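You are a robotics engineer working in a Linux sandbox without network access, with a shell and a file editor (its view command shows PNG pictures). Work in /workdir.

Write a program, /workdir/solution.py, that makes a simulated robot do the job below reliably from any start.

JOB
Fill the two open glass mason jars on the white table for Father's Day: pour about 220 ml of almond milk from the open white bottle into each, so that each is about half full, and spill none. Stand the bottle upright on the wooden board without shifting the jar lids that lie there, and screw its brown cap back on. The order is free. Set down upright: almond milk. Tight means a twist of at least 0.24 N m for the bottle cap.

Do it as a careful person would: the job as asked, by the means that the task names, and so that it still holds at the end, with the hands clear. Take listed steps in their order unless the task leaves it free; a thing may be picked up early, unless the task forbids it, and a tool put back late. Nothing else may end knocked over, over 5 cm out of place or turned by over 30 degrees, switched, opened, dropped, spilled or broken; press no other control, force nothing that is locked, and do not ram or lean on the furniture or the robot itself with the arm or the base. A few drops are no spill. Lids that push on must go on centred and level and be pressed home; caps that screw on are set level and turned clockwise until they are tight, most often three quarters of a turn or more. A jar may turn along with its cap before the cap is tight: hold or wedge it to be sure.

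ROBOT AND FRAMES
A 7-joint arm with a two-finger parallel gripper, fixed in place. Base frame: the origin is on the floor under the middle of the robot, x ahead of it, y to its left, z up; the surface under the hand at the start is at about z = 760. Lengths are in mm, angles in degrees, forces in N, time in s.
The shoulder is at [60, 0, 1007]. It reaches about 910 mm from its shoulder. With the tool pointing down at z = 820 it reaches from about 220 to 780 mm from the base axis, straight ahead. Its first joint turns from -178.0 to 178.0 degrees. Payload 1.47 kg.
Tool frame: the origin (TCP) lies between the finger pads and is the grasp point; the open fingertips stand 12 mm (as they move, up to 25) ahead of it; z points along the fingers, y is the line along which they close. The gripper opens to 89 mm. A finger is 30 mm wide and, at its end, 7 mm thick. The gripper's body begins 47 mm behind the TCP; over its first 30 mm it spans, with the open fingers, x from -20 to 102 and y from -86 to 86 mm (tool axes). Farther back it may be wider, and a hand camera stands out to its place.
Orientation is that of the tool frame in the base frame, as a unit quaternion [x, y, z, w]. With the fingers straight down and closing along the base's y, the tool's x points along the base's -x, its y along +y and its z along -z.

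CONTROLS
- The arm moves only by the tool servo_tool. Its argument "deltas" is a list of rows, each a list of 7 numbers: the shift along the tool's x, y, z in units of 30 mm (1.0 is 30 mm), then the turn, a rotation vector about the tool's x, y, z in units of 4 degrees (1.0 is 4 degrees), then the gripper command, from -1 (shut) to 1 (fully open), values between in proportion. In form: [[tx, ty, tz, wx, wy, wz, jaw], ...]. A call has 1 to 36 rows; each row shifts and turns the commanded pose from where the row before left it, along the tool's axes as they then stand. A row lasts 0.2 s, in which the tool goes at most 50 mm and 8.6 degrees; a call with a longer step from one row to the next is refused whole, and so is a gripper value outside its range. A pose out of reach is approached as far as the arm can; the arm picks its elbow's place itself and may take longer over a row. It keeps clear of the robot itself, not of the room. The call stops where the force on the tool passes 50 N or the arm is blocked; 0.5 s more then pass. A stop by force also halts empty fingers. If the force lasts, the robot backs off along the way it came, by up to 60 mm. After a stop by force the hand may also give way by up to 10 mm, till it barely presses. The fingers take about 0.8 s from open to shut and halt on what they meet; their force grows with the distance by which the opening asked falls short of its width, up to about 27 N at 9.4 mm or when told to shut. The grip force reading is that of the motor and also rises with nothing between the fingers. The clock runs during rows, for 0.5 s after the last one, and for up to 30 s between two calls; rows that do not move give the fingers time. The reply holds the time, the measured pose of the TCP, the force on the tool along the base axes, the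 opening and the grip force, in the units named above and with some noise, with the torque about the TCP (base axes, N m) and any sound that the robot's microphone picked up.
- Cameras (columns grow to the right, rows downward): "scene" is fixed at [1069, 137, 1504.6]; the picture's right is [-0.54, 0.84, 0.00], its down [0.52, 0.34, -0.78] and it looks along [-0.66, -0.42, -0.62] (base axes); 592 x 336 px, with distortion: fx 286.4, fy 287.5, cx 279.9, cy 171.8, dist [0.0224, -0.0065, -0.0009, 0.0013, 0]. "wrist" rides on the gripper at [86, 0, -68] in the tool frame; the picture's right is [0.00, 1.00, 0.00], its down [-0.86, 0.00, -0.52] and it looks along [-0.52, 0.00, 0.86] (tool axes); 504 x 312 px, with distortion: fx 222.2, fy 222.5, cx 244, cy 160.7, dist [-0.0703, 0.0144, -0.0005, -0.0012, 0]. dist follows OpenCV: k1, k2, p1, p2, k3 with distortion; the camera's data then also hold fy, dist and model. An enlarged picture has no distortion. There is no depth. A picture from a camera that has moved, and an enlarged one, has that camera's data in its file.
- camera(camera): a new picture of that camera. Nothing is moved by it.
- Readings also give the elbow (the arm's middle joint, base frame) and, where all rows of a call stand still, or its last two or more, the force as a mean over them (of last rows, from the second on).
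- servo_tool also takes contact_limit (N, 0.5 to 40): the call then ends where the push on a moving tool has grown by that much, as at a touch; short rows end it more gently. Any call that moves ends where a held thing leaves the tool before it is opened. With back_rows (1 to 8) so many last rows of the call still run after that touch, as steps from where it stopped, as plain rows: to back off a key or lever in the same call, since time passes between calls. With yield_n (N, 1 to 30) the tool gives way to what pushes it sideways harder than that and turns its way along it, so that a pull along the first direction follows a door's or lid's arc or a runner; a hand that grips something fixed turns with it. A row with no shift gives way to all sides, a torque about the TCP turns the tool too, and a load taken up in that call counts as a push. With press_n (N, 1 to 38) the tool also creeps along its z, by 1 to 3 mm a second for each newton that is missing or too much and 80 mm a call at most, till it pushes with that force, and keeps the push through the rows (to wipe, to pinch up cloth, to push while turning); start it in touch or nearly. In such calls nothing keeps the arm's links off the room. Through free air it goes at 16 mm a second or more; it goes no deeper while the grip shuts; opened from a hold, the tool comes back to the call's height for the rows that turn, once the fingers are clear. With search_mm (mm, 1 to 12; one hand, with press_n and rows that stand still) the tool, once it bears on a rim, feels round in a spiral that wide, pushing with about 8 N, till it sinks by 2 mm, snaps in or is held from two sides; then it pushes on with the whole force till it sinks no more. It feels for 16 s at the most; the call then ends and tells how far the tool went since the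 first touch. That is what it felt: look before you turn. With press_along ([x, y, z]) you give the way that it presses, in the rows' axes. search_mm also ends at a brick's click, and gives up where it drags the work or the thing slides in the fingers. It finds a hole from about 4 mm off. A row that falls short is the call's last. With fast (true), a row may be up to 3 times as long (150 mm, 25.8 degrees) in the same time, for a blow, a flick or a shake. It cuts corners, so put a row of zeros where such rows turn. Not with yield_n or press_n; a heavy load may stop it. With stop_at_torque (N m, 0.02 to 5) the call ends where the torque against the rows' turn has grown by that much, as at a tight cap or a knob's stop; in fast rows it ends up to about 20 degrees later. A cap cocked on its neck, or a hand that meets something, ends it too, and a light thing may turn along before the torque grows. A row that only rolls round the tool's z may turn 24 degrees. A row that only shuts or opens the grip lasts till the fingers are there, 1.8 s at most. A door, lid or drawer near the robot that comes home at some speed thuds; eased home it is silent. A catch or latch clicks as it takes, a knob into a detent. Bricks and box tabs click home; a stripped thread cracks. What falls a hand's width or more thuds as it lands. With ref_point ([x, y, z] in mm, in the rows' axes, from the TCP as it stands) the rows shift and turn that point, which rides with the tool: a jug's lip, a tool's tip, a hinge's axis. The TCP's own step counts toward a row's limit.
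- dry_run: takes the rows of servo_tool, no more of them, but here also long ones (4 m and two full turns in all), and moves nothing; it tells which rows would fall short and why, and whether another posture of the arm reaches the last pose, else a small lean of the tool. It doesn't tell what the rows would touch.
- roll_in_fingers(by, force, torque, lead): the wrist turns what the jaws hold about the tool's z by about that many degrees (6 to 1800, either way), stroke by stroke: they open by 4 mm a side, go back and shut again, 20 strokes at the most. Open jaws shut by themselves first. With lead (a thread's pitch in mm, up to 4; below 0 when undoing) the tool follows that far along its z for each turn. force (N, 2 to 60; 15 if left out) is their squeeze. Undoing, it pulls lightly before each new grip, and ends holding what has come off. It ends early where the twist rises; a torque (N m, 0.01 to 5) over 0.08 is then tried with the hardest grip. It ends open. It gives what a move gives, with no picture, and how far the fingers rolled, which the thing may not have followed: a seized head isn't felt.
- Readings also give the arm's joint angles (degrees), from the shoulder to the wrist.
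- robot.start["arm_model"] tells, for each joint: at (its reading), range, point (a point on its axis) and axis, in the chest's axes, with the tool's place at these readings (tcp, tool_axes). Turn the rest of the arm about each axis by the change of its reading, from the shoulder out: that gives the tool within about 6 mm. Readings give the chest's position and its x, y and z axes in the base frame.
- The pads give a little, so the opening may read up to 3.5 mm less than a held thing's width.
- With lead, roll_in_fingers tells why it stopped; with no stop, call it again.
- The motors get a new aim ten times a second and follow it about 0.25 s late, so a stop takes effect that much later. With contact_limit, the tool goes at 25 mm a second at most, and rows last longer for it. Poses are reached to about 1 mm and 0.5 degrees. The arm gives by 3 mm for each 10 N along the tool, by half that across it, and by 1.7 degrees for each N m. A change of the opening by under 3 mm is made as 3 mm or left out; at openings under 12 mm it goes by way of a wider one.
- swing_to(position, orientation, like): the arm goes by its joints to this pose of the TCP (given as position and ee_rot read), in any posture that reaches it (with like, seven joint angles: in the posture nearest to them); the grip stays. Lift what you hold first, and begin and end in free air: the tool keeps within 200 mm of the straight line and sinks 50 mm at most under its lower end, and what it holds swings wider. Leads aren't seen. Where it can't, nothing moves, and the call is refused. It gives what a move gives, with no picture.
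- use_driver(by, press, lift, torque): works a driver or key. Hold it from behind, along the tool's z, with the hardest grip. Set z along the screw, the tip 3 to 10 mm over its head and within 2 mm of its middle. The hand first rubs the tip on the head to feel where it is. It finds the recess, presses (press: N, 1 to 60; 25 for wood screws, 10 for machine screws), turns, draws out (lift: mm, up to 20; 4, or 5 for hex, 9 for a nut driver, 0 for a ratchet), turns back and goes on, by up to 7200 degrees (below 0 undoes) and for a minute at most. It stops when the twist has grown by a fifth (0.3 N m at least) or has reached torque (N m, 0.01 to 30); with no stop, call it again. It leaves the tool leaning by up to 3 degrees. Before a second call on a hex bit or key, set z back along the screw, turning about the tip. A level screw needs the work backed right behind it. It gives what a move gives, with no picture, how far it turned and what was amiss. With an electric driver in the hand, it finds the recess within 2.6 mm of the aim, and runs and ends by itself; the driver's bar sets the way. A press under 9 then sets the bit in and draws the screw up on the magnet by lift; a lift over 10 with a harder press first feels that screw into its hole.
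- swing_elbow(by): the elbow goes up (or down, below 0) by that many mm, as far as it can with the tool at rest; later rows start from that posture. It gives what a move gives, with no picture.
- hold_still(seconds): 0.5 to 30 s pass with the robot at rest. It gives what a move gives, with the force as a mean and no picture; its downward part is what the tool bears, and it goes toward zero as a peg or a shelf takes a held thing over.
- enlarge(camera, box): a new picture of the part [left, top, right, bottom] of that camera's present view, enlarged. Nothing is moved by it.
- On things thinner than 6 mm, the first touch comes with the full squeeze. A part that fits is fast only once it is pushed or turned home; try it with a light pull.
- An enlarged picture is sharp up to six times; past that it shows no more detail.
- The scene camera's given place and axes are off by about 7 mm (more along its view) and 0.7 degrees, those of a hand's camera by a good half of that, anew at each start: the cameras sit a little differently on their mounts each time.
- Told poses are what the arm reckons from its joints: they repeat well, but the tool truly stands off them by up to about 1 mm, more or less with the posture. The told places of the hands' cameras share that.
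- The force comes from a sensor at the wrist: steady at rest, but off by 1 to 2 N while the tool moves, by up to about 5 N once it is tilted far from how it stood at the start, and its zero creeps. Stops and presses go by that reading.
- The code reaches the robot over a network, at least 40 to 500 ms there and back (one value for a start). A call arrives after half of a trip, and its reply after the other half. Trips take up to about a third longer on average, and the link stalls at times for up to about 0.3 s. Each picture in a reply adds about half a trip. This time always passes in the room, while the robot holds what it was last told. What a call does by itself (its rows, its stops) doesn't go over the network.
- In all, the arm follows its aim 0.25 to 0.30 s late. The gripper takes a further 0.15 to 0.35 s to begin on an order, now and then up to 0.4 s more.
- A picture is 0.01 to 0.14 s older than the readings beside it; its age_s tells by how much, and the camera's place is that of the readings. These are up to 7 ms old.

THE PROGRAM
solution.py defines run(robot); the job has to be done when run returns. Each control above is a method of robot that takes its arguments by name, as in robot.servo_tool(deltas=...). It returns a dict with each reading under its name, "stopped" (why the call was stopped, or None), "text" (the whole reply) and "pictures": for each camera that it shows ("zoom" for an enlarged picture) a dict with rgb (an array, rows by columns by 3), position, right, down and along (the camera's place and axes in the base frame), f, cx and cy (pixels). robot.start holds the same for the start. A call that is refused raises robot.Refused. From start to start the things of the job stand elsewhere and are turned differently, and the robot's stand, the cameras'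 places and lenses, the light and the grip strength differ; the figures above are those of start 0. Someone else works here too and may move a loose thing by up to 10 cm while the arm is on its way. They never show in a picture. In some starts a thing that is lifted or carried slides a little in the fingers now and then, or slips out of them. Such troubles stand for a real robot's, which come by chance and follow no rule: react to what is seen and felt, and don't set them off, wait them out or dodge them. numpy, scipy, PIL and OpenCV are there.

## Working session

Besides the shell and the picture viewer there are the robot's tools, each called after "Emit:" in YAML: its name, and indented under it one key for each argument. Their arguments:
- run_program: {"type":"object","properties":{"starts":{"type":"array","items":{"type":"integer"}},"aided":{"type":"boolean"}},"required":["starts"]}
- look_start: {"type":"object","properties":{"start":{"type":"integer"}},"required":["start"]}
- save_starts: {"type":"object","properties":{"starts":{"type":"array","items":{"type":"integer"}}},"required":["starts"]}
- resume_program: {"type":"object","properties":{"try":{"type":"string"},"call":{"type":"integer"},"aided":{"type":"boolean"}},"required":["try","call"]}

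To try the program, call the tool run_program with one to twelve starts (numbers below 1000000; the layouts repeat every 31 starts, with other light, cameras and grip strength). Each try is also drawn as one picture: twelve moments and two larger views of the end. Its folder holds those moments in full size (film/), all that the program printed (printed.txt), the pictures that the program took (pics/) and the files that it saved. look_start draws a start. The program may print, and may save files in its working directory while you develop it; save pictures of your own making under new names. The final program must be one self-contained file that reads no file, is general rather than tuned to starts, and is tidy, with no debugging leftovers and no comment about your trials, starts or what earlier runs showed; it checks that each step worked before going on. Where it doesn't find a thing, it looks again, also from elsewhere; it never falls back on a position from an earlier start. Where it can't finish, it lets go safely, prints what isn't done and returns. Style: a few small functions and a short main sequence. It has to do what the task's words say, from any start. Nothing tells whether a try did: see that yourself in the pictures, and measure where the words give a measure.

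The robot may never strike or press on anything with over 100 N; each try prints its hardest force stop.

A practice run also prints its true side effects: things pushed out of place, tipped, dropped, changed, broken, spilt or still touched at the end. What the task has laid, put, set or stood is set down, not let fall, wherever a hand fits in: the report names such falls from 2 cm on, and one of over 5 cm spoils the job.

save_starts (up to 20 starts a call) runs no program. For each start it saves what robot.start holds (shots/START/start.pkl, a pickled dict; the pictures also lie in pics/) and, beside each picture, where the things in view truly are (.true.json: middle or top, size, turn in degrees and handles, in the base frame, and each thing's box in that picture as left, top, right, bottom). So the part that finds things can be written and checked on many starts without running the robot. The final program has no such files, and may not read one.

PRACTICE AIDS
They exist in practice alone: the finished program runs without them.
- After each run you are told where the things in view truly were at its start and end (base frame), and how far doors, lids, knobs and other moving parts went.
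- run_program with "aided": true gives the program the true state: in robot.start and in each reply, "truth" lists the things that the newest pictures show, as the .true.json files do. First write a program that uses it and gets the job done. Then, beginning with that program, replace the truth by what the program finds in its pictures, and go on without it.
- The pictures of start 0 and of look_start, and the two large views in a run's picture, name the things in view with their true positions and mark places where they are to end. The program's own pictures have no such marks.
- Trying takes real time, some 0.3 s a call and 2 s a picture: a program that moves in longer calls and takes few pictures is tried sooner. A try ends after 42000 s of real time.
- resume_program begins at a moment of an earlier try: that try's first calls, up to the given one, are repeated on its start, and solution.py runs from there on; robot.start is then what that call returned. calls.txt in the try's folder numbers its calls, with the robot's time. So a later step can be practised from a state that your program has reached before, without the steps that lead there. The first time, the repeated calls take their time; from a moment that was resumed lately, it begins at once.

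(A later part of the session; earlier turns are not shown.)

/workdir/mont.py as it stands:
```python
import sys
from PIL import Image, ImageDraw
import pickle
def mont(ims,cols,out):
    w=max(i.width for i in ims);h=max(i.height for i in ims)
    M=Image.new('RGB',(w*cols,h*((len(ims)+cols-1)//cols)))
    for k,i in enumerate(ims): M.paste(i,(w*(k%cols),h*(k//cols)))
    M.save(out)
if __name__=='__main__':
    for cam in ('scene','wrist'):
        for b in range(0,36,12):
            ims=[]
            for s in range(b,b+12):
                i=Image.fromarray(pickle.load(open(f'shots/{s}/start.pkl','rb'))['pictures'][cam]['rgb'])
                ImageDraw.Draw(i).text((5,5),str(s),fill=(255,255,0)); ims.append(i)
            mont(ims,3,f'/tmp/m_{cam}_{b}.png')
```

```bash
cd /workdir && sed -n 540,1060p solution.py
```

```text
        pictures = []
        for angle, reach, z in stations:
            self.hand.travel(down_pose(polar(angle, reach), z))
            pictures.append(self.picture())
        if self.mount is None:
            self.calibrate(pictures)
        self.views = [self.view(picture) for picture in pictures]
        pale = largest(ndimage.binary_opening(plan_view(self.views, self.grid, TABLE, View.pale) > 0.5, iterations=4))
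        hull = cv2.convexHull(cv2.findNonZero(np.uint8(pale)))
        self.table = cv2.fillConvexPoly(np.zeros(pale.shape, np.uint8), hull, 1) > 0

    def close_look(self, kind, guess):
        """Measures a thing in an enlarged picture. None if it isn't near the guess."""
        view = self.view(self.picture())
        u, v = view.project(np.array([[*p, kind.top] for p in make_grid(guess, kind.radius + 15, 5).reshape(-1, 2)]))
        box = np.clip([u.min(), v.min(), u.max(), v.max()], 0, view.rgb.shape[1::-1] * 2).astype(int)
        if (box[2:] - box[:2]).min() < 16:
            return None
        zoom = self.view(self.robot.enlarge(camera="wrist", box=box.tolist())["pictures"]["zoom"])
        grid = make_grid(guess, kind.radius + 15, 0.5)
        place, score = peak(np.where(distance(grid, guess) < 18, kind.score([zoom], grid), -1), grid)
        return place if score > kind.enough and distance(place, guess) < 16 else None

    def find(self, kind, guess, others=()):
        """Looks for a thing from where the hand is: at the guess, then round about it. None if it isn't seen."""
        place = self.close_look(kind, guess)
        if place is None:
            grid = make_grid(guess, 170, 1.5)
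            near = (distance(grid, guess) < 130) & apart(grid, others, 60)
            score = kind.score([self.view(self.picture())], grid)
            place = self.close_look(kind, peak(np.where(near, score, -1), grid)[0])
        return place

    def visit(self, kind, guess, others=()):
        """Looks for a thing from above."""
        reach = np.clip(distance(guess, SHOULDER) - 40, 300, 570)
        self.hand.travel(down_pose(polar(bearing(guess), reach), HOVER_Z + 15))
        return self.find(kind, guess, others)

    def search(self, kind, count=1, others=()):
        """Visits the likeliest places of the survey until so many things are found; surveys again if need be."""
        found = []
        for shift in (0, 12):
            if shift:
                self.survey(shift)
            score = kind.score(self.views, self.grid)
            wooden = ndimage.binary_dilation(self.board(self.views, self.grid), iterations=4)
            likely = self.table & ~wooden & (np.abs(distance(self.grid, SHOULDER) - 560) < 330)
            for _ in range(count + 4):
                likely &= apart(self.grid, [*others, *found], 60)
                guess = peak(np.where(likely, score, -1), self.grid)[0]
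                likely &= apart(self.grid, [guess], 60)
                place = self.visit(kind, guess, [*others, *found])
                found += [] if place is None else [place]
                if len(found) == count:
                    return found
        raise Trouble(f"no {kind.name} is to be seen")

    def search_again(self, kind, guess, others=()):
        """Finds a thing that isn't where it was."""
        place = self.visit(kind, guess, others)
        if place is None:
            self.survey()
            place = self.search(kind, others=others)[0]
        return place

    def bottle_slide(self):
        """How far the held bottle has slid in the fingers, along the tool's axes."""
        logs = np.log(self.view(self.picture()).rgb + 0.1)
        slope = np.abs(ndimage.gaussian_filter(logs, (1.5, 1, 0), order=(0, 1, 0))).mean(2)
        edges = cv2.remap(slope / (slope + 0.03), *self.outlines, cv2.INTER_LINEAR, borderValue=np.nan)
        return SLIDES[np.argmax(np.nanmean(edges, axis=1))] * [1, 0, 1]

    def board(self, views, grid):
        """The bare wood of the board."""
        wood = (plan_view(views, grid, BOARD, View.brown) > 0.5) & ndimage.binary_erosion(self.table, iterations=8)
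        return ndimage.binary_closing(largest(ndimage.binary_opening(wood, iterations=2)), iterations=3)

    def board_spot(self):
        """Looks at the board afresh for the nearest place that lies well clear of its edges and of what is on it."""
        views = self.views
        for again in (True, False):
            room = ndimage.distance_transform_edt(self.board(views, self.grid)) * grid_step(self.grid)
            spot = best_place(np.minimum(room, 78) - 0.1 * distance(self.grid, SHOULDER), self.grid, room > 0)
            if again:
                self.hand.travel(down_pose(polar(bearing(spot), 530), 1150))
                views = [self.view(self.picture())]
        if room.max() < 60:
            raise Trouble("there is no free place on the board")
        return spot

    def table_spots(self, cap, jars):
        """Bare places on the table where the bottle can be capped from above, the roomiest first."""
        gray = plan_view(self.views, self.grid, TABLE, View.log_gray)
        plain = ndimage.gaussian_gradient_magnitude(gray, 1) < 0.03
        pale = plan_view(self.views, self.grid, TABLE, View.pale) > 0.7
        room = ndimage.distance_transform_edt(plain & pale & self.table) * grid_step(self.grid)
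        reach = distance(self.grid, SHOULDER)
        score = np.minimum(room, 100) - np.abs(reach - 460) / 10 + 20 * apart(self.grid, jars, 250)
        free = (room > 55) & (np.abs(reach - 470) < 110) & apart(self.grid, [cap], 170) & apart(self.grid, jars, 130)
        while free.any():
            spot = best_place(score, self.grid, free)
            free &= apart(self.grid, [spot], 40)
            yield spot


# Pouring

TILTS = np.arange(40.0, 104.0)


def kept_volume(tilt):
    """How much stays in the bottle at this tilt, with the twentieth or so that is held back at the lip."""
    z = np.arange(0.5, BOTTLE_HEIGHT)
    radius = np.interp(z, *BOTTLE_PROFILE)
    level = np.clip(((BOTTLE_HEIGHT - z) / np.tan(np.radians(tilt)) - radius[-1]) / radius, -1, 1)
    return 1.05 * (radius ** 2 * (np.pi / 2 + np.arcsin(level) + level * np.sqrt(1 - level ** 2))).sum() / 1000


KEPT = np.array([kept_volume(tilt) for tilt in TILTS])


class Flow:
    """Tracks the milk in the bottle. It runs the faster, the more of it stands above the lip;
    many guesses at that law are run alongside the pour and weighted by how they fit the loads."""

    def __init__(self, volume, time):
        draw = np.random.default_rng(0).standard_normal((3, 5000))
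        self.volume, self.rate, self.scale = volume + 25 * draw[0], 7.8 * np.exp(0.2 * draw[1]), 1 + 0.03 * draw[2]
        self.poured, self.misfit, self.errors = np.zeros(5000), np.zeros(5000), []
        self.time, self.tilts = time, [(time, 0.0)]

    def speed(self, tilt):
        excess = self.scale * (self.volume - np.interp(tilt, TILTS, KEPT)) - self.poured
        return self.rate * (np.maximum(excess, 0) / 100) ** 2

    def run_to(self, time):
        while self.time < time:
            self.time += 0.05
            self.poured += 0.05 * self.speed(np.interp(self.time, *np.transpose(self.tilts)))

    def tilted(self, start, end, tilt):
        """Notes a move, which gives the following loads a new common error."""
        self.tilts += [(start, self.tilts[-1][1]), (end, tilt)]
        self.misfit, self.errors = self.total_misfit(), []

    def weighed(self, time, loss):
        self.run_to(time)
        self.errors.append(loss - MILK_WEIGHT * self.poured)

    def total_misfit(self):
        if not self.errors:
            return self.misfit
        return self.misfit + len(self.errors) * np.var(self.errors, 0) / 0.035 ** 2 + (np.mean(self.errors, 0) / 0.16) ** 2

    def mean(self, values):
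        misfit = self.total_misfit()
        return np.average(values, weights=np.exp((misfit.min() - misfit) / 2))

    def tilt_for(self, speed):
        """The tilt at which so much runs out in a second."""
        excess = 100 * np.sqrt(speed / self.rate)
        return np.interp(self.mean((self.poured + excess) / self.scale - self.volume), -KEPT, TILTS)


def pour_pose(jar, jars, slant, tilt, slide=np.zeros(3)):
    """The bottle rolled by tilt, its lip just short of the jar's middle and as low as jars and clutter allow."""
    upright = side_pose(jar, JAR_RIM + 18, slant)
    axes = upright[:3, :3] @ turn(UP, tilt)
    lip = slide + [BOTTLE_HEIGHT - BOTTLE_GRASP, BOTTLE_PROFILE[1, -1], 0]
    tool = pose(axes, upright[:3, 3] - 6 * upright[:3, 1] - axes @ lip)
    balls = placed(np.vstack([HAND_BALLS, BOTTLE_BALLS + [*slide, 0]]), tool) + [0, 0, 0, 8]
    beside, above = gaps(balls, np.vstack([jar_columns(jars), [*jar, TABLE + 42, 1000]]))
    sunk = np.sqrt(np.maximum(balls[:, 3:] ** 2 - beside ** 2, 0)) - above
    return shifted(tool, UP * max(0, sunk[beside < balls[:, 3:]].max()))


def ready_pose(jar, slant):
    """The bottle high over the jar, tilted but not yet running."""
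    return at_height(pour_pose(jar, [jar], slant, 50), CARRY_Z)


def watch_pose(jar, slant):
    """Drawn back from there, so that the camera sees the jar past the bottle."""
    tool = ready_pose(jar, min(slant, 80))
    return shifted(tool, -130 * tool[:3, 2])


def pour_slant(arm, jar, jars, onset):
    """The side from which the lip gets lowest over the jar with room for the arm."""
    def merit(slant):
        poses = [pour_pose(jar, jars, slant, tilt) for tilt in (onset - 12, onset, onset + 8, onset + 16)]
        others = jar_columns([other for other in jars if other is not jar])
        lift = poses[1][2, 3] - pour_pose(jar, [jar], slant, onset)[2, 3]
        room = ease(arm, [*poses, ready_pose(jar, slant), watch_pose(jar, slant)], others)
        return min(room, 45) - 2 * lift - abs(slant - 70) / 20
    return max(np.arange(20, 126, 5), key=merit)


def stream(hand, eye, aim, tilt, flow, full_load, amount):
    """Tips the bottle briskly into a steady stream, keeps that up and tips it back when the amount is out.
    aim gives the pose for a tilt and a slide."""
    def tip(end, wait=0):
        goal = aim(end, slide)
        count = int(max(abs(end - tilt) / 3.5, distance(goal[:2, 3], hand.place) / 6)) + 1
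        if hand.follow([hand.pose] * wait + [between(hand.pose, goal, (i + 1) / count) for i in range(count)]):
            raise Trouble(f"the pour was stopped ({hand.reply['stopped']})")
        flow.tilted(hand.time - 0.23 - 0.2 * count, hand.time - 0.23, end)
        return end

    before = hand.time
    hand.load()
    delay = max(hand.time - before - 1.0, 0)
    slide = eye.bottle_slide()
    flow.tilted(hand.time - 0.1, hand.time, tilt)
    deadline, readings = hand.time + 45, 2
    while hand.time < deadline:
        left, speed = amount - flow.mean(flow.poured), flow.mean(flow.speed(tilt))
        if left < speed * (2.6 + 3.5 * delay):
            break
        if speed < 14 and readings >= 2 and tilt < TILTS[-1]:
            slide = eye.bottle_slide()
            tilt, readings = tip(max(flow.tilt_for(np.clip(left / 5, 15, 23)), tilt + 0.7)), 0
        loss = full_load - hand.load()
        flow.weighed(hand.time - 0.35, loss)
        readings += 1
    wait = np.clip((left / max(0.85 * speed, 1) - 0.75 - delay) / 0.2, 0, 25)
    tip(tilt - 17, round(wait))
    flow.run_to(hand.time)


# The steps of the job

class Job:
    def __init__(self, robot):
        self.hand = Hand(robot)
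        self.eye = Eye(self.hand)
        self.jars, self.bottle, self.cap = [], None, None
        self.missing, self.volume = [PORTION, PORTION], 0.0

    def look_round(self):
        self.eye.survey()
        self.jars = sorted(self.eye.search(JAR, 2), key=partial(distance, SHOULDER))
        self.cap, = self.eye.search(CAP, others=self.jars)
        self.bottle, = self.eye.search(OPEN_BOTTLE, others=[*self.jars, self.cap])

    def take_bottle(self, kind):
        """Comes down over the bottle's neck, checking its place on the way, and lifts it by its body."""
        hand = self.hand
        if hand.held:
            return
        hand.open()
        for _ in range(4):
            slant, room = best_slant(hand.arm, self.bottle, TABLE, self.jars)
            if room < 3:
                raise Trouble("there is no room for the hand at the bottle")
            hand.travel(withdrawn(at_height(grasp_pose(self.bottle, TABLE, slant), kind.top + 15)))
            tare = hand.weigh(4)
            for z in (kind.top - 15, TABLE + BOTTLE_GRASP):
                seen = self.eye.close_look(kind, self.bottle)
                if seen is None or hand.feel(at_height(grasp_pose(seen, TABLE, slant), z), speed=25, limit=6):
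                    break
                self.bottle = seen
            else:
                if hand.grip(kind):
                    hand.rise(CARRY_Z, speed=100)
                    self.volume = (hand.weigh(4) - tare - EMPTY_WEIGHT) / MILK_WEIGHT
                    return
                hand.open()
            hand.rise(HOVER_Z, speed=60)
            self.bottle = self.eye.search_again(kind, self.bottle, self.jars)
        raise Trouble("the bottle could not be gripped")

    def sees_jar(self, jar, slant):
        """Looks past the held bottle whether the jar still stands there."""
        self.hand.move(watch_pose(jar, slant), speed=120, spin=25)
        seen = self.eye.close_look(JAR, jar)
        return seen is not None and distance(seen, jar) < 13

    def pour(self, jar, slant, flow, full_load, amount):
        """Pours about this amount and tells how much it was."""
        hand, aim, brim = self.hand, partial(pour_pose, jar, self.jars, slant), flow.tilt_for(0) - 9
        hand.move(ready_pose(jar, slant), speed=120, spin=25)
        hand.move(at_height(aim(brim), CARRY_Z), spin=15)
        hand.move(aim(brim, self.eye.bottle_slide()), speed=80)
        stream(hand, self.eye, aim, brim, flow, full_load, amount)
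        hand.rise(CARRY_Z, speed=80)
        hand.move(ready_pose(jar, slant), speed=120, spin=20)
        poured = 0.75 * flow.mean(flow.poured) + 0.25 * (full_load - hand.weigh()) / MILK_WEIGHT
        self.volume = flow.mean(flow.volume) - poured
        return poured

    def fill_jar(self, index):
        """Pours until the portion is in. A bottle that has slid far is gripped anew,
        and a jar that isn't seen at its place is looked for with the hand free."""
        hand, sure = self.hand, False
        for _ in range(6):
            if hand.held and np.linalg.norm(self.eye.bottle_slide()) > 11:
                self.park_bottle()
            self.take_bottle(OPEN_BOTTLE)
            jar, flow = self.jars[index], Flow(self.volume, hand.time)
            slant = pour_slant(hand.arm, jar, self.jars, flow.tilt_for(0))
            hand.move(ready_pose(jar, slant), speed=150, spin=25)
            full_load = hand.weigh()
            if sure or self.sees_jar(jar, slant):
                self.missing[index] -= self.pour(jar, slant, flow, full_load, self.missing[index])
            else:
                self.park_bottle()
                self.jars[index] = self.eye.search_again(JAR, jar, [self.jars[1 - index], self.bottle])
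                sure = distance(self.jars[index], jar) < 6
            if self.missing[index] < 18:
                print(f"Jar {index + 1} holds about {PORTION - self.missing[index]:.0f} ml.")
                return
        raise Trouble(f"the jar is {self.missing[index]:.0f} ml short")

    def set_bottle(self, place, floor):
        """Lowers the bottle until it stands, lets go and draws back."""
        hand = self.hand
        slant, room = best_slant(hand.arm, place, floor, self.jars)
        if room < 3:
            raise Trouble("there is no room to set the bottle down")
        grasp = grasp_pose(place, floor, slant)
        hand.move(at_height(grasp, CARRY_Z + 20), speed=150, spin=25)
        hand.move(shifted(grasp, 35 * UP), speed=100)
        if not hand.feel(shifted(grasp, -15 * UP)):
            raise Trouble("the bottle found nothing to stand on")
        hand.open()
        self.bottle = place
        hand.move(withdrawn(hand.pose), speed=40)
        hand.rise(CARRY_Z + 20)

    def park_bottle(self):
        self.take_bottle(OPEN_BOTTLE)
        for spot in self.eye.table_spots(self.cap, self.jars):
            if best_slant(self.hand.arm, spot, TABLE, self.jars)[1] > 25:
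                return self.set_bottle(spot, TABLE)
        raise Trouble("there is no free place on the table")

    def take_cap(self):
        """Pinches the cap from two sides, which centres it under the tool, and lifts it."""
        hand, z = self.hand, TABLE + CAP_GRASP
        for _ in range(5):
            if distance(self.cap, self.bottle) < 160:
                self.park_bottle()
            first, second = cap_wrists(hand.arm, self.cap, self.jars)
            hand.open()
            hand.travel(down_pose(self.cap, HOVER_Z, first))
            if not self.reach_cap(first):
                continue
            hand.open(62)
            if not hand.feel(down_pose(self.cap, z, first), speed=15, limit=5) and hand.grip(CAP):
                centre = hand.place
                hand.open(62)
                hand.move(down_pose(centre, z, second))
                if hand.grip(CAP):
                    hand.rise(HOVER_Z)
                    return
        raise Trouble("the cap could not be gripped")

    def reach_cap(self, wrist):
        """Measures the cap twice while sinking toward it. False if it has been moved."""
        for z in (TABLE + 100, TABLE + 60):
            expected, self.cap = self.cap, self.eye.find(CAP, self.cap)
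            if self.cap is None or distance(self.cap, expected) > 12:
                self.hand.rise(HOVER_Z)
                if self.cap is None:
                    self.cap = self.eye.search_again(CAP, expected, [self.bottle])
                return False
            self.hand.move(down_pose(self.cap, z, wrist))
        return True

    def put_cap_back(self):
        above = down_pose(self.cap, HOVER_Z, cap_wrists(self.hand.arm, self.cap, self.jars)[0])
        self.hand.travel(above)
        self.hand.move(at_height(above, TABLE + 70))
        self.hand.feel(at_height(above, TABLE + 20))
        self.hand.open()

    def measure_bottle(self, kind):
        """Looks at the bottle's top from two opposite sides, so that the camera's errors cancel."""
        for wrists in ((20, -160), (60, -120), (100, -80)):
            seen = []
            for wrist in wrists:
                above = down_pose(self.bottle, HOVER_Z, wrist)
                self.hand.travel(shifted(above, -25 * above[:3, 0]))
                seen.append(self.eye.find(kind, self.bottle, self.jars))
            found = [place for place in seen if place is not None]
            expected, self.bottle = self.bottle, found[-1] if found else self.bottle
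            if len(found) == 2 and distance(*found) < 8 and distance(self.bottle, expected) < 20:
                self.bottle = np.mean(found, axis=0)
                return
        raise Trouble("the bottle's top is not to be seen")

    def seat_cap(self):
        """Sets the cap over the neck. It fits too closely to be aimed in, so it first feels for the rim,
        is then leant, hooked round the neck with its low edge and levelled."""
        hand = self.hand

        def cap_pose(lean, ahead, depth):
            level = down_pose(self.bottle, TABLE + BOTTLE_HEIGHT - depth, -160)
            axes = level[:3, :3] @ turn([0, 1, 0], lean)
            low_edge = level[:3, 3] + (ahead - CAP_BORE) * level[:3, 0]
            return pose(axes, low_edge - axes @ [-CAP_BORE, 0, hang])

        for _ in range(4):
            self.take_cap()
            self.measure_bottle(OPEN_BOTTLE)
            hang = CAP_GRASP
            hand.move(cap_pose(0, -5, -22), speed=80)
            if hand.feel(cap_pose(0, -5, 25)):
                rim, hang = hand.z, hand.z - TABLE - BOTTLE_HEIGHT
                hand.move(cap_pose(0, -5, -7), speed=20)
                hand.move(cap_pose(14, -5, -6), speed=40)
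                hand.follow([cap_pose(14, -5, depth) for depth in np.linspace(-5, 3.5, 6)]
                            + [cap_pose(14, ahead, 4.5) for ahead in np.linspace(-4, 4, 8)]
                            + [cap_pose(lean, 4, 4.5) for lean in np.linspace(13, 0, 13)]
                            + [cap_pose(0, ahead, 5.5) for ahead in (3, 2, 1, 0.5)], contact_limit=4)
                if not hand.reply["stopped"] and hand.feel(cap_pose(0, 0.5, 17)) and rim - hand.z > 7:
                    hand.open(62)
                    return
            hand.ease_off(20)
            self.put_cap_back()
        raise Trouble("the cap does not go onto the neck")

    def run_cap_down(self):
        """Turns the cap by its side until the bottle turns along."""
        hand = self.hand
        hand.move(down_pose(self.bottle, TABLE + CAPPED_HEIGHT + 9, -160), speed=30)
        if not hand.grip(CAP):
            raise Trouble("the cap is not on the bottle")
        hand.press(14)
        hand.roll(315, spin=50, press_n=14, stop_at_torque=TIGHT_TWISTS[0])
        hand.ease_off(4)
        hand.open(62)

    def tighten_cap(self):
        """Turns the cap with the fingertips pressed hard on its top, so that the table's friction holds the bottle.
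        Tells whether the cap is right down and has stood the twist."""
        hand, top = self.hand, TABLE + CAPPED_HEIGHT + CAP_GRASP
        self.measure_bottle(CAPPED_BOTTLE)
        hand.open(26)
        for twist in TIGHT_TWISTS:
            hand.move(down_pose(self.bottle, top + 17, -160), speed=80)
            if not hand.feel(down_pose(self.bottle, top - 7, -160)) or hand.z > top + 2:
                return False
            hand.press(38)
            stopped = hand.roll(40, spin=12, press_n=38, stop_at_torque=twist)
            hand.ease_off(30)
            if stopped and "torque" in stopped:
                return True
            hand.rise(top + 17, speed=30)
        return False

    def screw_cap(self):
        for _ in range(3):
            self.run_cap_down()
            self.clear_hand()
            tight = self.tighten_cap()
            self.clear_hand()
            if tight:
                return
        raise Trouble("the cap does not get tight")

    def clear_hand(self):
        self.hand.rise(HOVER_Z, speed=60)
        self.hand.open()

    def stand_bottle_on_board(self):
        spot = self.eye.board_spot()
        self.take_bottle(CAPPED_BOTTLE)
        self.set_bottle(spot, BOARD)
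        self.hand.rise(HOVER_Z)
        standing = self.eye.close_look(BOTTLE_ON_BOARD, spot)
        self.hand.travel(high_pose(spot, down=False))
        if standing is None:
            raise Trouble("the bottle is not seen standing on the board")

    def let_go(self):
        """Sets down what the hand still holds and lifts the hand clear."""
        hand = self.hand
        hand.rise(CARRY_Z + 20, speed=60)
        if hand.held is CAP:
            self.put_cap_back()
        elif hand.held:
            self.park_bottle()
        hand.open()
        hand.rise(CARRY_Z + 20, speed=60)


def persist(step):
    """Does a step, and begins it anew if a thing slips out of the fingers."""
    for _ in range(3):
        try:
            return step()
        except Dropped as slip:
            print(f"Taking it again: {slip}.")
    return step()


def run(robot):
    job = Job(robot)
    steps = {"finding the things": job.look_round,
             "filling the first jar": lambda: job.fill_jar(0),
             "filling the second jar": lambda: job.fill_jar(1),
             "setting the bottle down": job.park_bottle,
             "putting the cap on": job.seat_cap,
             "screwing the cap tight": job.screw_cap,
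             "standing the bottle on the board": job.stand_bottle_on_board}
    for done, step in enumerate(steps.values()):
        try:
            persist(step)
        except (Trouble, robot.Refused) as trouble:
            print(f"Stopped because {trouble}. Not done: {', '.join(list(steps)[done:])}.")
            with suppress(Trouble, robot.Refused):
                job.let_go()
            return
```

Emit:
run_program:
  starts: [310,311,312,313,316,320,323,332,333,334,336,338]
  aided: false

```text
start 310: the program ran to its end; ended at 529 s after 324 calls; force stops 0; side effects: none; picture: runs/032_start310/film.png
truly, at the start (base frame, mm): original almond milk bottle middle [154.0, -590.0, 871.0], turned 49.0 degrees; mason jar middle [334.0, -552.0, 821.0], turned -38.0 degrees; mason jar middle [483.0, -441.0, 821.0], turned -173.0 degrees; backing board top [728.0, -177.0, 793.0], turned -135.0 degrees
truly, at the end (base frame, mm): original almond milk bottle middle [716.0, -167.0, 904.0], turned 8.0 degrees; mason jar middle [334.0, -552.0, 821.0], turned -38.0 degrees; mason jar middle [483.0, -441.0, 821.0], turned -173.0 degrees; bottle cap middle [716.0, -167.0, 1010.0], turned 11.0 degrees; screw band middle [619.0, -230.0, 801.0], turned -74.0 degrees; drilled jar lid middle [619.0, -230.0, 796.0], turned -74.0 degrees; pine backing board middle [694.0, -213.0, 776.0], turned -135.0 degrees; screw band middle [627.0, -368.0, 801.0], turned -60.0 degrees; pilot-holed jar lid middle [627.0, -368.0, 796.0], turned -60.0 degrees
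truly, parts that move: drill chuck turns from 0 (shut) to 360 (open) degrees: -0 at the start, -0 to -0 on the way, -0 at the end; clippers handle turns from 0 (shut) to 20 (open) degrees: 20 at the start, 20 to 20 on the way, 20 at the end; drill speed switch slides from 0 (shut) to 9 (open) mm: 0 at the start, 0 to 0 on the way, 0 at the end; kitchen scale tare button slides from 0 (shut) to 2 (open) mm: -0 at the start, -0 to -0 on the way, -0 at the end; drill direction switch slides from -4 (shut) to 4 (open) mm: 4 at the start, 4 to 4 on the way, 4 at the end; drill trigger slides from 0 (shut) to 7 (open) mm: -0 at the start, -0 to -0 on the way, -0 at the end
Jar 1 holds about 222 ml.
Jar 2 holds about 218 ml.

start 311: the program ran to its end; ended at 547 s after 323 calls; force stops 0; side effects: none; picture: runs/032_start311/film.png
truly, at the start (base frame, mm): original almond milk bottle middle [448.0, -292.0, 871.0], turned -50.0 degrees; mason jar middle [448.0, -158.0, 821.0], turned -100.0 degrees; mason jar middle [454.0, 8.0, 821.0], turned 7.0 degrees; backing board top [590.0, 390.0, 793.0], turned -90.0 degrees
truly, at the end (base frame, mm): original almond milk bottle middle [579.0, 390.0, 904.0], turned -69.0 degrees; mason jar middle [448.0, -158.0, 821.0], turned -100.0 degrees; mason jar middle [454.0, 8.0, 821.0], turned 7.0 degrees; bottle cap middle [579.0, 390.0, 1010.0], turned -63.0 degrees; screw band middle [550.0, 275.0, 801.0], turned -29.0 degrees; drilled jar lid middle [550.0, 275.0, 796.0], turned -29.0 degrees; pine backing board middle [591.0, 340.0, 776.0], turned -90.0 degrees; screw band middle [653.0, 183.0, 801.0], turned -15.0 degrees; pilot-holed jar lid middle [653.0, 183.0, 796.0], turned -15.0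 degrees
truly, parts that move: drill chuck turns from 0 (shut) to 360 (open) degrees: -0 at the start, -0 to -0 on the way, -0 at the end; drill speed switch slides from 0 (shut) to 9 (open) mm: 0 at the start, 0 to 0 on the way, 0 at the end; clippers handle turns from 0 (shut) to 20 (open) degrees: 20 at the start, 20 to 20 on the way, 20 at the end; kitchen scale tare button slides from 0 (shut) to 2 (open) mm: -0 at the start, -0 to -0 on the way, -0 at the end
Jar 1 holds about 225 ml.
Jar 2 holds about 227 ml.

start 312: the program ran to its end; ended at 503 s after 323 calls; force stops 0; side effects: none; picture: runs/032_start312/film.png
truly, at the start (base frame, mm): original almond milk bottle middle [607.0, -450.0, 871.0], turned 92.0 degrees; mason jar middle [641.0, -189.0, 821.0], turned -15.0 degrees; mason jar middle [592.0, -63.0, 821.0], turned 97.0 degrees; backing board top [690.0, 340.0, 793.0], turned -90.0 degrees
truly, at the end (base frame, mm): original almond milk bottle middle [675.0, 344.0, 904.0], turned 103.0 degrees; mason jar middle [641.0, -189.0, 821.0], turned -15.0 degrees; mason jar middle [592.0, -63.0, 821.0], turned 97.0 degrees; bottle cap middle [675.0, 344.0, 1010.0], turned 73.0 degrees; screw band middle [650.0, 225.0, 801.0], turned -29.0 degrees; drilled jar lid middle [650.0, 225.0, 796.0], turned -29.0 degrees; pine backing board middle [691.0, 290.0, 776.0], turned -90.0 degrees; screw band middle [753.0, 133.0, 801.0], turned -15.0 degrees; pilot-holed jar lid middle [753.0, 133.0, 796.0], turned -15.0 degrees
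truly, parts that move: drill chuck turns from 0 (shut) to 360 (open) degrees: -0 at the start, -0 to -0 on the way, -0 at the end; clippers handle turns from 0 (shut) to 20 (open) degrees: 20 at the start, 20 to 20 on the way, 20 at the end; kitchen scale tare button slides from 0 (shut) to 2 (open) mm: -0 at the start, -0 to -0 on the way, -0 at the end
Jar 1 holds about 219 ml.
Jar 2 holds about 217 ml.

start 313: the program ran to its end; ended at 500 s after 326 calls; force stops 0; side effects: none; picture: runs/032_start313/film.png
truly, at the start (base frame, mm): original almond milk bottle middle [478.0, -267.0, 871.0], turned -157.0 degrees; mason jar middle [579.0, -149.0, 821.0], turned -21.0 degrees; mason jar middle [456.0, 18.0, 821.0], turned 103.0 degrees; backing board top [590.0, 390.0, 793.0], turned -90.0 degrees; bottle cap middle [320.0, -250.0, 768.0], turned -90.0 degrees
truly, at the end (base frame, mm): original almond milk bottle middle [577.0, 388.0, 904.0], turned 174.0 degrees; mason jar middle [579.0, -149.0, 821.0], turned -21.0 degrees; mason jar middle [456.0, 18.0, 821.0], turned 103.0 degrees; bottle cap middle [577.0, 388.0, 1010.0], turned 84.0 degrees; screw band middle [550.0, 275.0, 801.0], turned -29.0 degrees; drilled jar lid middle [550.0, 275.0, 796.0], turned -29.0 degrees; pine backing board middle [591.0, 340.0, 776.0], turned -90.0 degrees; screw band middle [653.0, 183.0, 801.0], turned -15.0 degrees; pilot-holed jar lid middle [653.0, 183.0, 796.0], turned -15.0 degrees
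truly, parts that move: drill chuck turns from 0 (shut) to 360 (open) degrees: -0 at the start, -0 to -0 on the way, -0 at the end; drill speed switch slides from 0 (shut) to 9 (open) mm: 0 at the start, 0 to 0 on the way, 0 at the end; clippers handle turns from 0 (shut) to 20 (open) degrees: 20 at the start, 20 to 20 on the way, 20 at the end; kitchen scale tare button slides from 0 (shut) to 2 (open) mm: -0 at the start, -0 to -0 on the way, -0 at the end; drill trigger slides from 0 (shut) to 7 (open) mm: -0 at the start, -0 to -0 on the way, -0 at the end
Jar 1 holds about 221 ml.
Jar 2 holds about 223 ml.

start 316: the program ran to its end; ended at 504 s after 323 calls; force stops 0; side effects: none; picture: runs/032_start316/film.png
truly, at the start (base frame, mm): original almond milk bottle middle [132.0, -743.0, 871.0], turned -30.0 degrees; mason jar middle [262.0, -438.0, 821.0], turned -154.0 degrees; mason jar middle [380.0, -363.0, 821.0], turned -32.0 degrees; backing board top [764.0, -141.0, 793.0], turned -135.0 degrees; bottle cap middle [120.0, -403.0, 768.0], turned -135.0 degrees; clippers handle middle [469.0, -540.0, 765.0], turned to 20.0 degrees (shut 0.0, open 20.0); wire clippers middle [486.0, -573.0, 765.0], turned 25.0 degrees
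truly, at the end (base frame, mm): original almond milk bottle middle [757.0, -131.0, 904.0], turned -21.0 degrees; mason jar middle [262.0, -438.0, 821.0], turned -154.0 degrees; mason jar middle [380.0, -363.0, 821.0], turned -32.0 degrees; backing board top [764.0, -141.0, 793.0], turned -135.0 degrees; bottle cap middle [757.0, -131.0, 1010.0], turned -134.0 degrees; screw band middle [654.0, -195.0, 801.0], turned -74.0 degrees; drilled jar lid middle [654.0, -195.0, 796.0], turned -74.0 degrees; pine backing board middle [729.0, -177.0, 776.0], turned -135.0 degrees; screw band middle [662.0, -333.0, 801.0], turned -60.0 degrees; pilot-holed jar lid middle [662.0, -333.0, 796.0], turned -60.0 degrees
truly, parts that move: clippers handle turns from 0 (shut) to 20 (open) degrees: 20 at the start, 20 to 20 on the way, 20 at the end; drill chuck turns from 0 (shut) to 360 (open) degrees: -0 at the start, -0 to -0 on the way, -0 at the end; kitchen scale tare button slides from 0 (shut) to 2 (open) mm: -0 at the start, -0 to -0 on the way, -0 at the end; drill trigger slides from 0 (shut) to 7 (open) mm: -0 at the start, -0 to -0 on the way, -0 at the end; drill speed switch slides from 0 (shut) to 9 (open) mm: 0 at the start, 0 to 0 on the way, 0 at the end
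Jar 1 holds about 224 ml.
Jar 2 holds about 217 ml.

start 320: the program ran to its end; ended at 564 s after 328 calls; force stops 0; side effects: none; picture: runs/032_start320/film.png
truly, at the start (base frame, mm): original almond milk bottle middle [92.0, -778.0, 871.0], turned 124.0 degrees; mason jar middle [345.0, -560.0, 821.0], turned 152.0 degrees; mason jar middle [489.0, -455.0, 821.0], turned -167.0 degrees; backing board top [728.0, -177.0, 793.0], turned -135.0 degrees; bottle cap middle [85.0, -438.0, 768.0], turned -135.0 degrees
truly, at the end (base frame, mm): original almond milk bottle middle [715.0, -166.0, 904.0], turned 136.0 degrees; mason jar middle [345.0, -560.0, 821.0], turned 152.0 degrees; mason jar middle [489.0, -455.0, 821.0], turned -167.0 degrees; bottle cap middle [715.0, -166.0, 1010.0], turned 23.0 degrees; screw band middle [619.0, -230.0, 801.0], turned -74.0 degrees; pine backing board middle [694.0, -213.0, 776.0], turned -135.0 degrees; screw band middle [627.0, -368.0, 801.0], turned -60.0 degrees; pilot-holed jar lid middle [627.0, -368.0, 796.0], turned -60.0 degrees
truly, parts that move: drill chuck turns from 0 (shut) to 360 (open) degrees: -0 at the start, -0 to -0 on the way, -0 at the end; drill speed switch slides from 0 (shut) to 9 (open) mm: 0 at the start, 0 to 0 on the way, 0 at the end; clippers handle turns from 0 (shut) to 20 (open) degrees: 20 at the start, 20 to 20 on the way, 20 at the end; kitchen scale tare button slides from 0 (shut) to 2 (open) mm: -0 at the start, -0 to -0 on the way, -0 at the end; drill trigger slides from 0 (shut) to 7 (open) mm: -0 at the start, -0 to -0 on the way, -0 at the end; drill direction switch slides from -4 (shut) to 4 (open) mm: 4 at the start, 4 to 4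 on the way, 4 at the end
Jar 1 holds about 225 ml.
Jar 2 holds about 220 ml.

start 323: the program ran to its end; ended at 513 s after 323 calls; force stops 0; side effects: none; picture: runs/032_start323/film.png
truly, at the start (base frame, mm): original almond milk bottle middle [179.0, -677.0, 871.0], turned 156.0 degrees; mason jar middle [381.0, -572.0, 821.0], turned -25.0 degrees; mason jar middle [453.0, -431.0, 821.0], turned -12.0 degrees; backing board top [764.0, -212.0, 793.0], turned -135.0 degrees; bottle cap middle [120.0, -474.0, 768.0], turned -135.0 degrees
truly, at the end (base frame, mm): original almond milk bottle middle [753.0, -206.0, 904.0], turned 137.0 degrees; mason jar middle [381.0, -572.0, 821.0], turned -25.0 degrees; mason jar middle [453.0, -431.0, 821.0], turned -12.0 degrees; bottle cap middle [753.0, -206.0, 1010.0], turned -4.0 degrees; screw band middle [654.0, -266.0, 801.0], turned -74.0 degrees; drilled jar lid middle [654.0, -266.0, 796.0], turned -74.0 degrees; pine backing board middle [729.0, -248.0, 776.0], turned -135.0 degrees; screw band middle [662.0, -403.0, 801.0], turned -60.0 degrees
truly, parts that move: drill chuck turns from 0 (shut) to 360 (open) degrees: -0 at the start, -0 to -0 on the way, -0 at the end; clippers handle turns from 0 (shut) to 20 (open) degrees: 20 at the start, 20 to 20 on the way, 20 at the end; drill trigger slides from 0 (shut) to 7 (open) mm: -0 at the start, -0 to -0 on the way, -0 at the end
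Jar 1 holds about 219 ml.
Jar 2 holds about 216 ml.

start 332: the program ran to its end; ended at 483 s after 326 calls; force stops 0; side effects: none; picture: runs/032_start332/film.png
truly, at the start (base frame, mm): original almond milk bottle middle [64.0, -740.0, 871.0], turned -131.0 degrees; mason jar middle [197.0, -583.0, 821.0], turned 138.0 degrees; mason jar middle [431.0, -503.0, 821.0], turned -168.0 degrees; backing board top [728.0, -247.0, 793.0], turned -135.0 degrees; bottle cap middle [85.0, -509.0, 768.0], turned -135.0 degrees
truly, at the end (base frame, mm): original almond milk bottle middle [718.0, -238.0, 904.0], turned -128.0 degrees; mason jar middle [197.0, -583.0, 821.0], turned 138.0 degrees; mason jar middle [431.0, -503.0, 821.0], turned -168.0 degrees; bottle cap middle [718.0, -238.0, 1010.0], turned -138.0 degrees; screw band middle [619.0, -301.0, 801.0], turned -74.0 degrees; drilled jar lid middle [619.0, -301.0, 796.0], turned -74.0 degrees; pine backing board middle [694.0, -283.0, 776.0], turned -135.0 degrees; screw band middle [627.0, -439.0, 801.0], turned -60.0 degrees; pilot-holed jar lid middle [627.0, -439.0, 796.0], turned -60.0 degrees
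truly, parts that move: drill chuck turns from 0 (shut) to 360 (open) degrees: -0 at the start, -0 to -0 on the way, -0 at the end; clippers handle turns from 0 (shut) to 20 (open) degrees: 20 at the start, 20 to 20 on the way, 20 at the end; drill speed switch slides from 0 (shut) to 9 (open) mm: 0 at the start, 0 to 0 on the way, 0 at the end; kitchen scale tare button slides from 0 (shut) to 2 (open) mm: -0 at the start, -0 to -0 on the way, -0 at the end
Jar 1 holds about 218 ml.
Jar 2 holds about 229 ml.

start 333: the program ran to its end; ended at 483 s after 322 calls; force stops 0; side effects: none; picture: runs/032_start333/film.png
truly, at the start (base frame, mm): original almond milk bottle middle [539.0, -407.0, 871.0], turned -124.0 degrees; mason jar middle [431.0, -185.0, 821.0], turned -10.0 degrees; mason jar middle [540.0, -81.0, 821.0], turned -95.0 degrees; backing board top [590.0, 340.0, 793.0], turned -90.0 degrees; bottle cap middle [320.0, -300.0, 768.0], turned -90.0 degrees
truly, at the end (base frame, mm): original almond milk bottle middle [578.0, 332.0, 904.0], turned -119.0 degrees; mason jar middle [431.0, -185.0, 821.0], turned -10.0 degrees; mason jar middle [540.0, -81.0, 821.0], turned -95.0 degrees; bottle cap middle [578.0, 332.0, 1010.0], turned -89.0 degrees; screw band middle [550.0, 225.0, 801.0], turned -29.0 degrees; drilled jar lid middle [550.0, 225.0, 796.0], turned -29.0 degrees; pine backing board middle [591.0, 290.0, 776.0], turned -90.0 degrees; screw band middle [653.0, 133.0, 801.0], turned -15.0 degrees; pilot-holed jar lid middle [653.0, 133.0, 796.0], turned -15.0 degrees
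truly, parts that move: drill chuck turns from 0 (shut) to 360 (open) degrees: -0 at the start, -0 to -0 on the way, -0 at the end; drill speed switch slides from 0 (shut) to 9 (open) mm: 0 at the start, 0 to 0 on the way, 0 at the end; clippers handle turns from 0 (shut) to 20 (open) degrees: 20 at the start, 20 to 20 on the way, 20 at the end; drill trigger slides from 0 (shut) to 7 (open) mm: -0 at the start, -0 to -0 on the way, -0 at the end; kitchen scale tare button slides from 0 (shut) to 2 (open) mm: -0 at the start, -0 to -0 on the way, -0 at the end; drill direction switch slides from -4 (shut) to 4 (open) mm: 4 at the start, 4 to 4 on the way, 4 at the end
Jar 1 holds about 215 ml.
Jar 2 holds about 217 ml.

start 334: the program ran to its end; ended at 487 s after 322 calls; force stops 0; side effects: none; picture: runs/032_start334/film.png
truly, at the start (base frame, mm): original almond milk bottle middle [115.0, -776.0, 871.0], turned 31.0 degrees; mason jar middle [429.0, -559.0, 821.0], turned -110.0 degrees; mason jar middle [301.0, -597.0, 821.0], turned 47.0 degrees; backing board top [728.0, -247.0, 793.0], turned -135.0 degrees; bottle cap middle [85.0, -509.0, 768.0], turned -135.0 degrees; screw band middle [619.0, -301.0, 801.0], turned -74.0 degrees
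truly, at the end (base frame, mm): original almond milk bottle middle [718.0, -241.0, 904.0], turned 37.0 degrees; mason jar middle [429.0, -559.0, 821.0], turned -110.0 degrees; mason jar middle [301.0, -597.0, 821.0], turned 47.0 degrees; bottle cap middle [718.0, -241.0, 1010.0], turned 15.0 degrees; screw band middle [619.0, -301.0, 801.0], turned -74.0 degrees; drilled jar lid middle [619.0, -301.0, 796.0], turned -74.0 degrees; pine backing board middle [694.0, -283.0, 776.0], turned -135.0 degrees; screw band middle [627.0, -439.0, 801.0], turned -60.0 degrees; pilot-holed jar lid middle [627.0, -439.0, 796.0], turned -60.0 degrees
truly, parts that move: drill chuck turns from 0 (shut) to 360 (open) degrees: -0 at the start, -0 to -0 on the way, -0 at the end; clippers handle turns from 0 (shut) to 20 (open) degrees: 20 at the start, 20 to 20 on the way, 20 at the end; kitchen scale tare button slides from 0 (shut) to 2 (open) mm: -0 at the start, -0 to -0 on the way, -0 at the end; drill speed switch slides from 0 (shut) to 9 (open) mm: 0 at the start, 0 to 0 on the way, 0 at the end; drill trigger slides from 0 (shut) to 7 (open) mm: -0 at the start, -0 to -0 on the way, -0 at the end; drill direction switch slides from -4 (shut) to 4 (open) mm: 4 at the start, 4 to 4 on the way, 4 at the end
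Jar 1 holds about 216 ml.
Jar 2 holds about 221 ml.

start 336: the program ran to its end; ended at 531 s after 320 calls; force stops 0; side effects: none; picture: runs/032_start336/film.png
truly, at the start (base frame, mm): original almond milk bottle middle [437.0, -514.0, 871.0], turned -122.0 degrees; mason jar middle [631.0, -34.0, 821.0], turned -8.0 degrees; mason jar middle [544.0, -265.0, 821.0], turned -3.0 degrees; backing board top [590.0, 340.0, 793.0], turned -90.0 degrees
truly, at the end (base frame, mm): original almond milk bottle middle [578.0, 335.0, 904.0], turned -117.0 degrees; mason jar middle [631.0, -34.0, 821.0], turned -8.0 degrees; mason jar middle [544.0, -265.0, 821.0], turned -3.0 degrees; bottle cap middle [578.0, 335.0, 1010.0], turned 78.0 degrees; screw band middle [550.0, 225.0, 801.0], turned -29.0 degrees; drilled jar lid middle [550.0, 225.0, 796.0], turned -29.0 degrees; pine backing board middle [591.0, 290.0, 776.0], turned -90.0 degrees; screw band middle [653.0, 133.0, 801.0], turned -15.0 degrees; pilot-holed jar lid middle [653.0, 133.0, 796.0], turned -15.0 degrees
truly, parts that move: drill chuck turns from 0 (shut) to 360 (open) degrees: -0 at the start, -0 to -0 on the way, -0 at the end; drill speed switch slides from 0 (shut) to 9 (open) mm: 0 at the start, 0 to 0 on the way, 0 at the end; clippers handle turns from 0 (shut) to 20 (open) degrees: 20 at the start, 20 to 20 on the way, 20 at the end; drill trigger slides from 0 (shut) to 7 (open) mm: -0 at the start, -0 to -0 on the way, -0 at the end; kitchen scale tare button slides from 0 (shut) to 2 (open) mm: -0 at the start, -0 to -0 on the way, -0 at the end; drill direction switch slides from -4 (shut) to 4 (open) mm: 4 at the start, 4 to 4 on the way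, 4 at the end
Jar 1 holds about 222 ml.
Jar 2 holds about 218 ml.

start 338: the program ran to its end; ended at 568 s after 320 calls; force stops 0; side effects: none; picture: runs/032_start338/film.png
truly, at the start (base frame, mm): original almond milk bottle middle [50.0, -743.0, 871.0], turned -103.0 degrees; mason jar middle [277.0, -516.0, 821.0], turned -144.0 degrees; mason jar middle [325.0, -409.0, 821.0], turned -72.0 degrees; backing board top [693.0, -212.0, 793.0], turned -135.0 degrees; bottle cap middle [50.0, -474.0, 768.0], turned -135.0 degrees
truly, at the end (base frame, mm): original almond milk bottle middle [682.0, -205.0, 904.0], turned -76.0 degrees; mason jar middle [277.0, -516.0, 821.0], turned -144.0 degrees; mason jar middle [325.0, -409.0, 821.0], turned -72.0 degrees; bottle cap middle [682.0, -205.0, 1010.0], turned 37.0 degrees; screw band middle [583.0, -265.0, 801.0], turned -74.0 degrees; drilled jar lid middle [583.0, -265.0, 796.0], turned -74.0 degrees; pine backing board middle [658.0, -248.0, 776.0], turned -135.0 degrees; screw band middle [592.0, -403.0, 801.0], turned -60.0 degrees; pilot-holed jar lid middle [592.0, -403.0, 796.0], turned -60.0 degrees
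truly, parts that move: drill chuck turns from 0 (shut) to 360 (open) degrees: -0 at the start, -0 to -0 on the way, -0 at the end; clippers handle turns from 0 (shut) to 20 (open) degrees: 20 at the start, 20 to 20 on the way, 20 at the end; kitchen scale tare button slides from 0 (shut) to 2 (open) mm: -0 at the start, -0 to -0 on the way, -0 at the end
Jar 1 holds about 212 ml.
Jar 2 holds about 220 ml.
```

```bash
cd /workdir && ls runs/032_start310 runs/032_start310/film && ls runs/032_start310/pics | tail -30 && cat dev/level.py && echo ------ && cat dev/level2.py && tail -30 runs/032_start310/calls.txt | cut -c1-260
```

```text
runs/032_start310:
calls.txt
film
film.png
pics
printed.txt
solution.py

runs/032_start310/film:
00_0s.png
01_25s.png
02_58s.png
03_88s.png
04_111s.png
05_140s.png
06_184s.png
07_228s.png
08_282s.png
09_356s.png
10_448s.png
11_529s.png
272_wrist.json
272_wrist.png
273_zoom.json
273_zoom.png
276_wrist.json
276_wrist.png
277_zoom.json
277_zoom.png
303_wrist.json
303_wrist.png
304_zoom.json
304_zoom.png
307_wrist.json
307_wrist.png
308_zoom.json
308_zoom.png
325_wrist.json
325_wrist.png
341_wrist.json
341_wrist.png
342_zoom.json
342_zoom.png
344_wrist.json
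344_wrist.png
345_zoom.json
345_zoom.png
366_wrist.json
366_wrist.png
367_zoom.json
367_zoom.png
"""level.py RUN... : milk level from the last two zoom pictures"""
import sys,glob,json,numpy as np,cv2,re
sys.path.insert(0,'/workdir/dev'); sys.path.insert(0,'/workdir')
from main import *
from PIL import Image,ImageDraw
from mont import mont
def pic(f):
    d=json.load(open(f[:-4]+'.json')); d={k:(np.array(v) if isinstance(v,list) else v) for k,v in d.items()}; d['rgb']=np.array(Image.open(f).convert('RGB')); return d
if __name__=='__main__':
  ims=[]
  for r in sys.argv[1:]:
    log=open(f'/workdir/runs/{r}/log.txt').read()
    jars=np.array(re.findall(r'jars \[([^\]]*)\]',log)[-1].split(),float).reshape(2,2)
    for f,jar in zip(sorted(glob.glob(f'/workdir/runs/{r}/pics/*zoom.png'))[-2:],jars):
        p=pic(f); v=View(p,220.); g=make_grid(jar,90,0.5)
        c,sc=peak(np.where(distance(g,jar)<45,jar_score([v],g),-1),g)
        im=Image.fromarray(p['rgb']); k=900/im.width; im=im.resize((900,int(im.height*k)),Image.BICUBIC); d=ImageDraw.Draw(im)
        a=np.radians(np.arange(0,360,12)); 
        def ring(z,R,col):
            u,w=v.project(np.c_[c[0]+R*np.cos(a),c[1]+R*np.sin(a),0*a+z])
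            for x,y in zip((u+.5)*k,(w+.5)*k): d.ellipse([x-1,y-1,x+1,y+1],fill=col)
        ring(JAR_RIM,31.3,(0,160,0)); ring(TABLE+60,35.3,(255,0,0)); ring(TABLE+4,35.3,(0,0,255))
        u,w=v.project(np.array([*c,822.])); im=im.crop((int(u*k-200),int(w*k-300),int(u*k+200),int(w*k+300))); ImageDraw.Draw(im).text((3,3),r,fill=(0,0,0)); ims.append(im)
  mont(ims,4,'/tmp/a.png')
------
"""milk level: fit the surface ring, then the height of the rim over it"""
from level import *
def measure(p,jar):
    v=View(p,220.); g=make_grid(jar,90,0.5)
    sc=ring_edges([v],g,820.,35.0); sc=np.sort(sc,0)[1:7].mean(0)
    c,s=peak(np.where(distance(g,jar)<40,sc,-1),g)
    gray=cv2.GaussianBlur(v.log_gray(),(0,0),1.0)
    b=np.arctan2(*(c-v.origin[:2])[::-1]); a=b+np.radians(np.arange(-60,61,2))
    def prof(z,R,a):
        u,w=v.project(np.c_[c[0]+R*np.cos(a),c[1]+R*np.sin(a),0*a+z]); return ndimage.map_coordinates(gray,[w,u],order=1)
    return v,c,s
ims=[]
for r in sys.argv[1:]:
    log=open(f'/workdir/runs/{r}/log.txt').read()
    jars=np.array(re.findall(r'jars \[([^\]]*)\]',log)[-1].split(),float).reshape(2,2)
    for f,jar in zip(sorted(glob.glob(f'/workdir/runs/{r}/pics/*zoom.png'))[-2:],jars):
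        p=pic(f); v,c,s=measure(p,jar)
        # unroll: front wall of the milk against height
        b=np.arctan2(*(v.origin[:2]-c)[::-1]); A,Z=np.meshgrid(b+np.radians(np.linspace(-35,35,120)),np.arange(835,750,-0.2))
        u,w=v.project(np.dstack([c[0]+35*np.cos(A),c[1]+35*np.sin(A),Z])); im=cv2.remap(p['rgb'],u,w,cv2.INTER_CUBIC).astype(float)
        lo,hi=np.percentile(im,[1,99]); im=Image.fromarray(np.clip((im-lo)/(hi-lo)*255,0,255).astype(np.uint8)); d=ImageDraw.Draw(im)
        for z in (820,770,765,760): d.line([0,(835-z)*5,14,(835-z)*5],fill=(255,0,0))
        d.text((3,3),r[9:],fill=(255,0,0)); ims.append(im)
mont(ims,12,'/tmp/a.png')
295 473.2 s servo_tool
296 474.4 s hold_still
297 475.3 s servo_tool
298 476.6 s hold_still
299 476.8 s camera
300 477.1 s enlarge
301 481.4 s servo_tool
302 481.6 s camera
303 482.0 s enlarge
304 487.3 s servo_tool
305 489.4 s servo_tool
306 493.0 s servo_tool
307 493.9 s servo_tool
308 495.1 s hold_still
309 496.1 s servo_tool
310 497.4 s hold_still
311 498.3 s servo_tool
312 499.5 s hold_still
313 500.5 s servo_tool
314 501.7 s hold_still
315 507.9 s servo_tool
316 510.7 s servo_tool
317 516.9 s servo_tool
318 518.4 s servo_tool
319 521.8 s servo_tool
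320 523.9 s servo_tool
321 525.3 s servo_tool
322 525.5 s camera
323 525.8 s enlarge
324 528.8 s servo_tool
```

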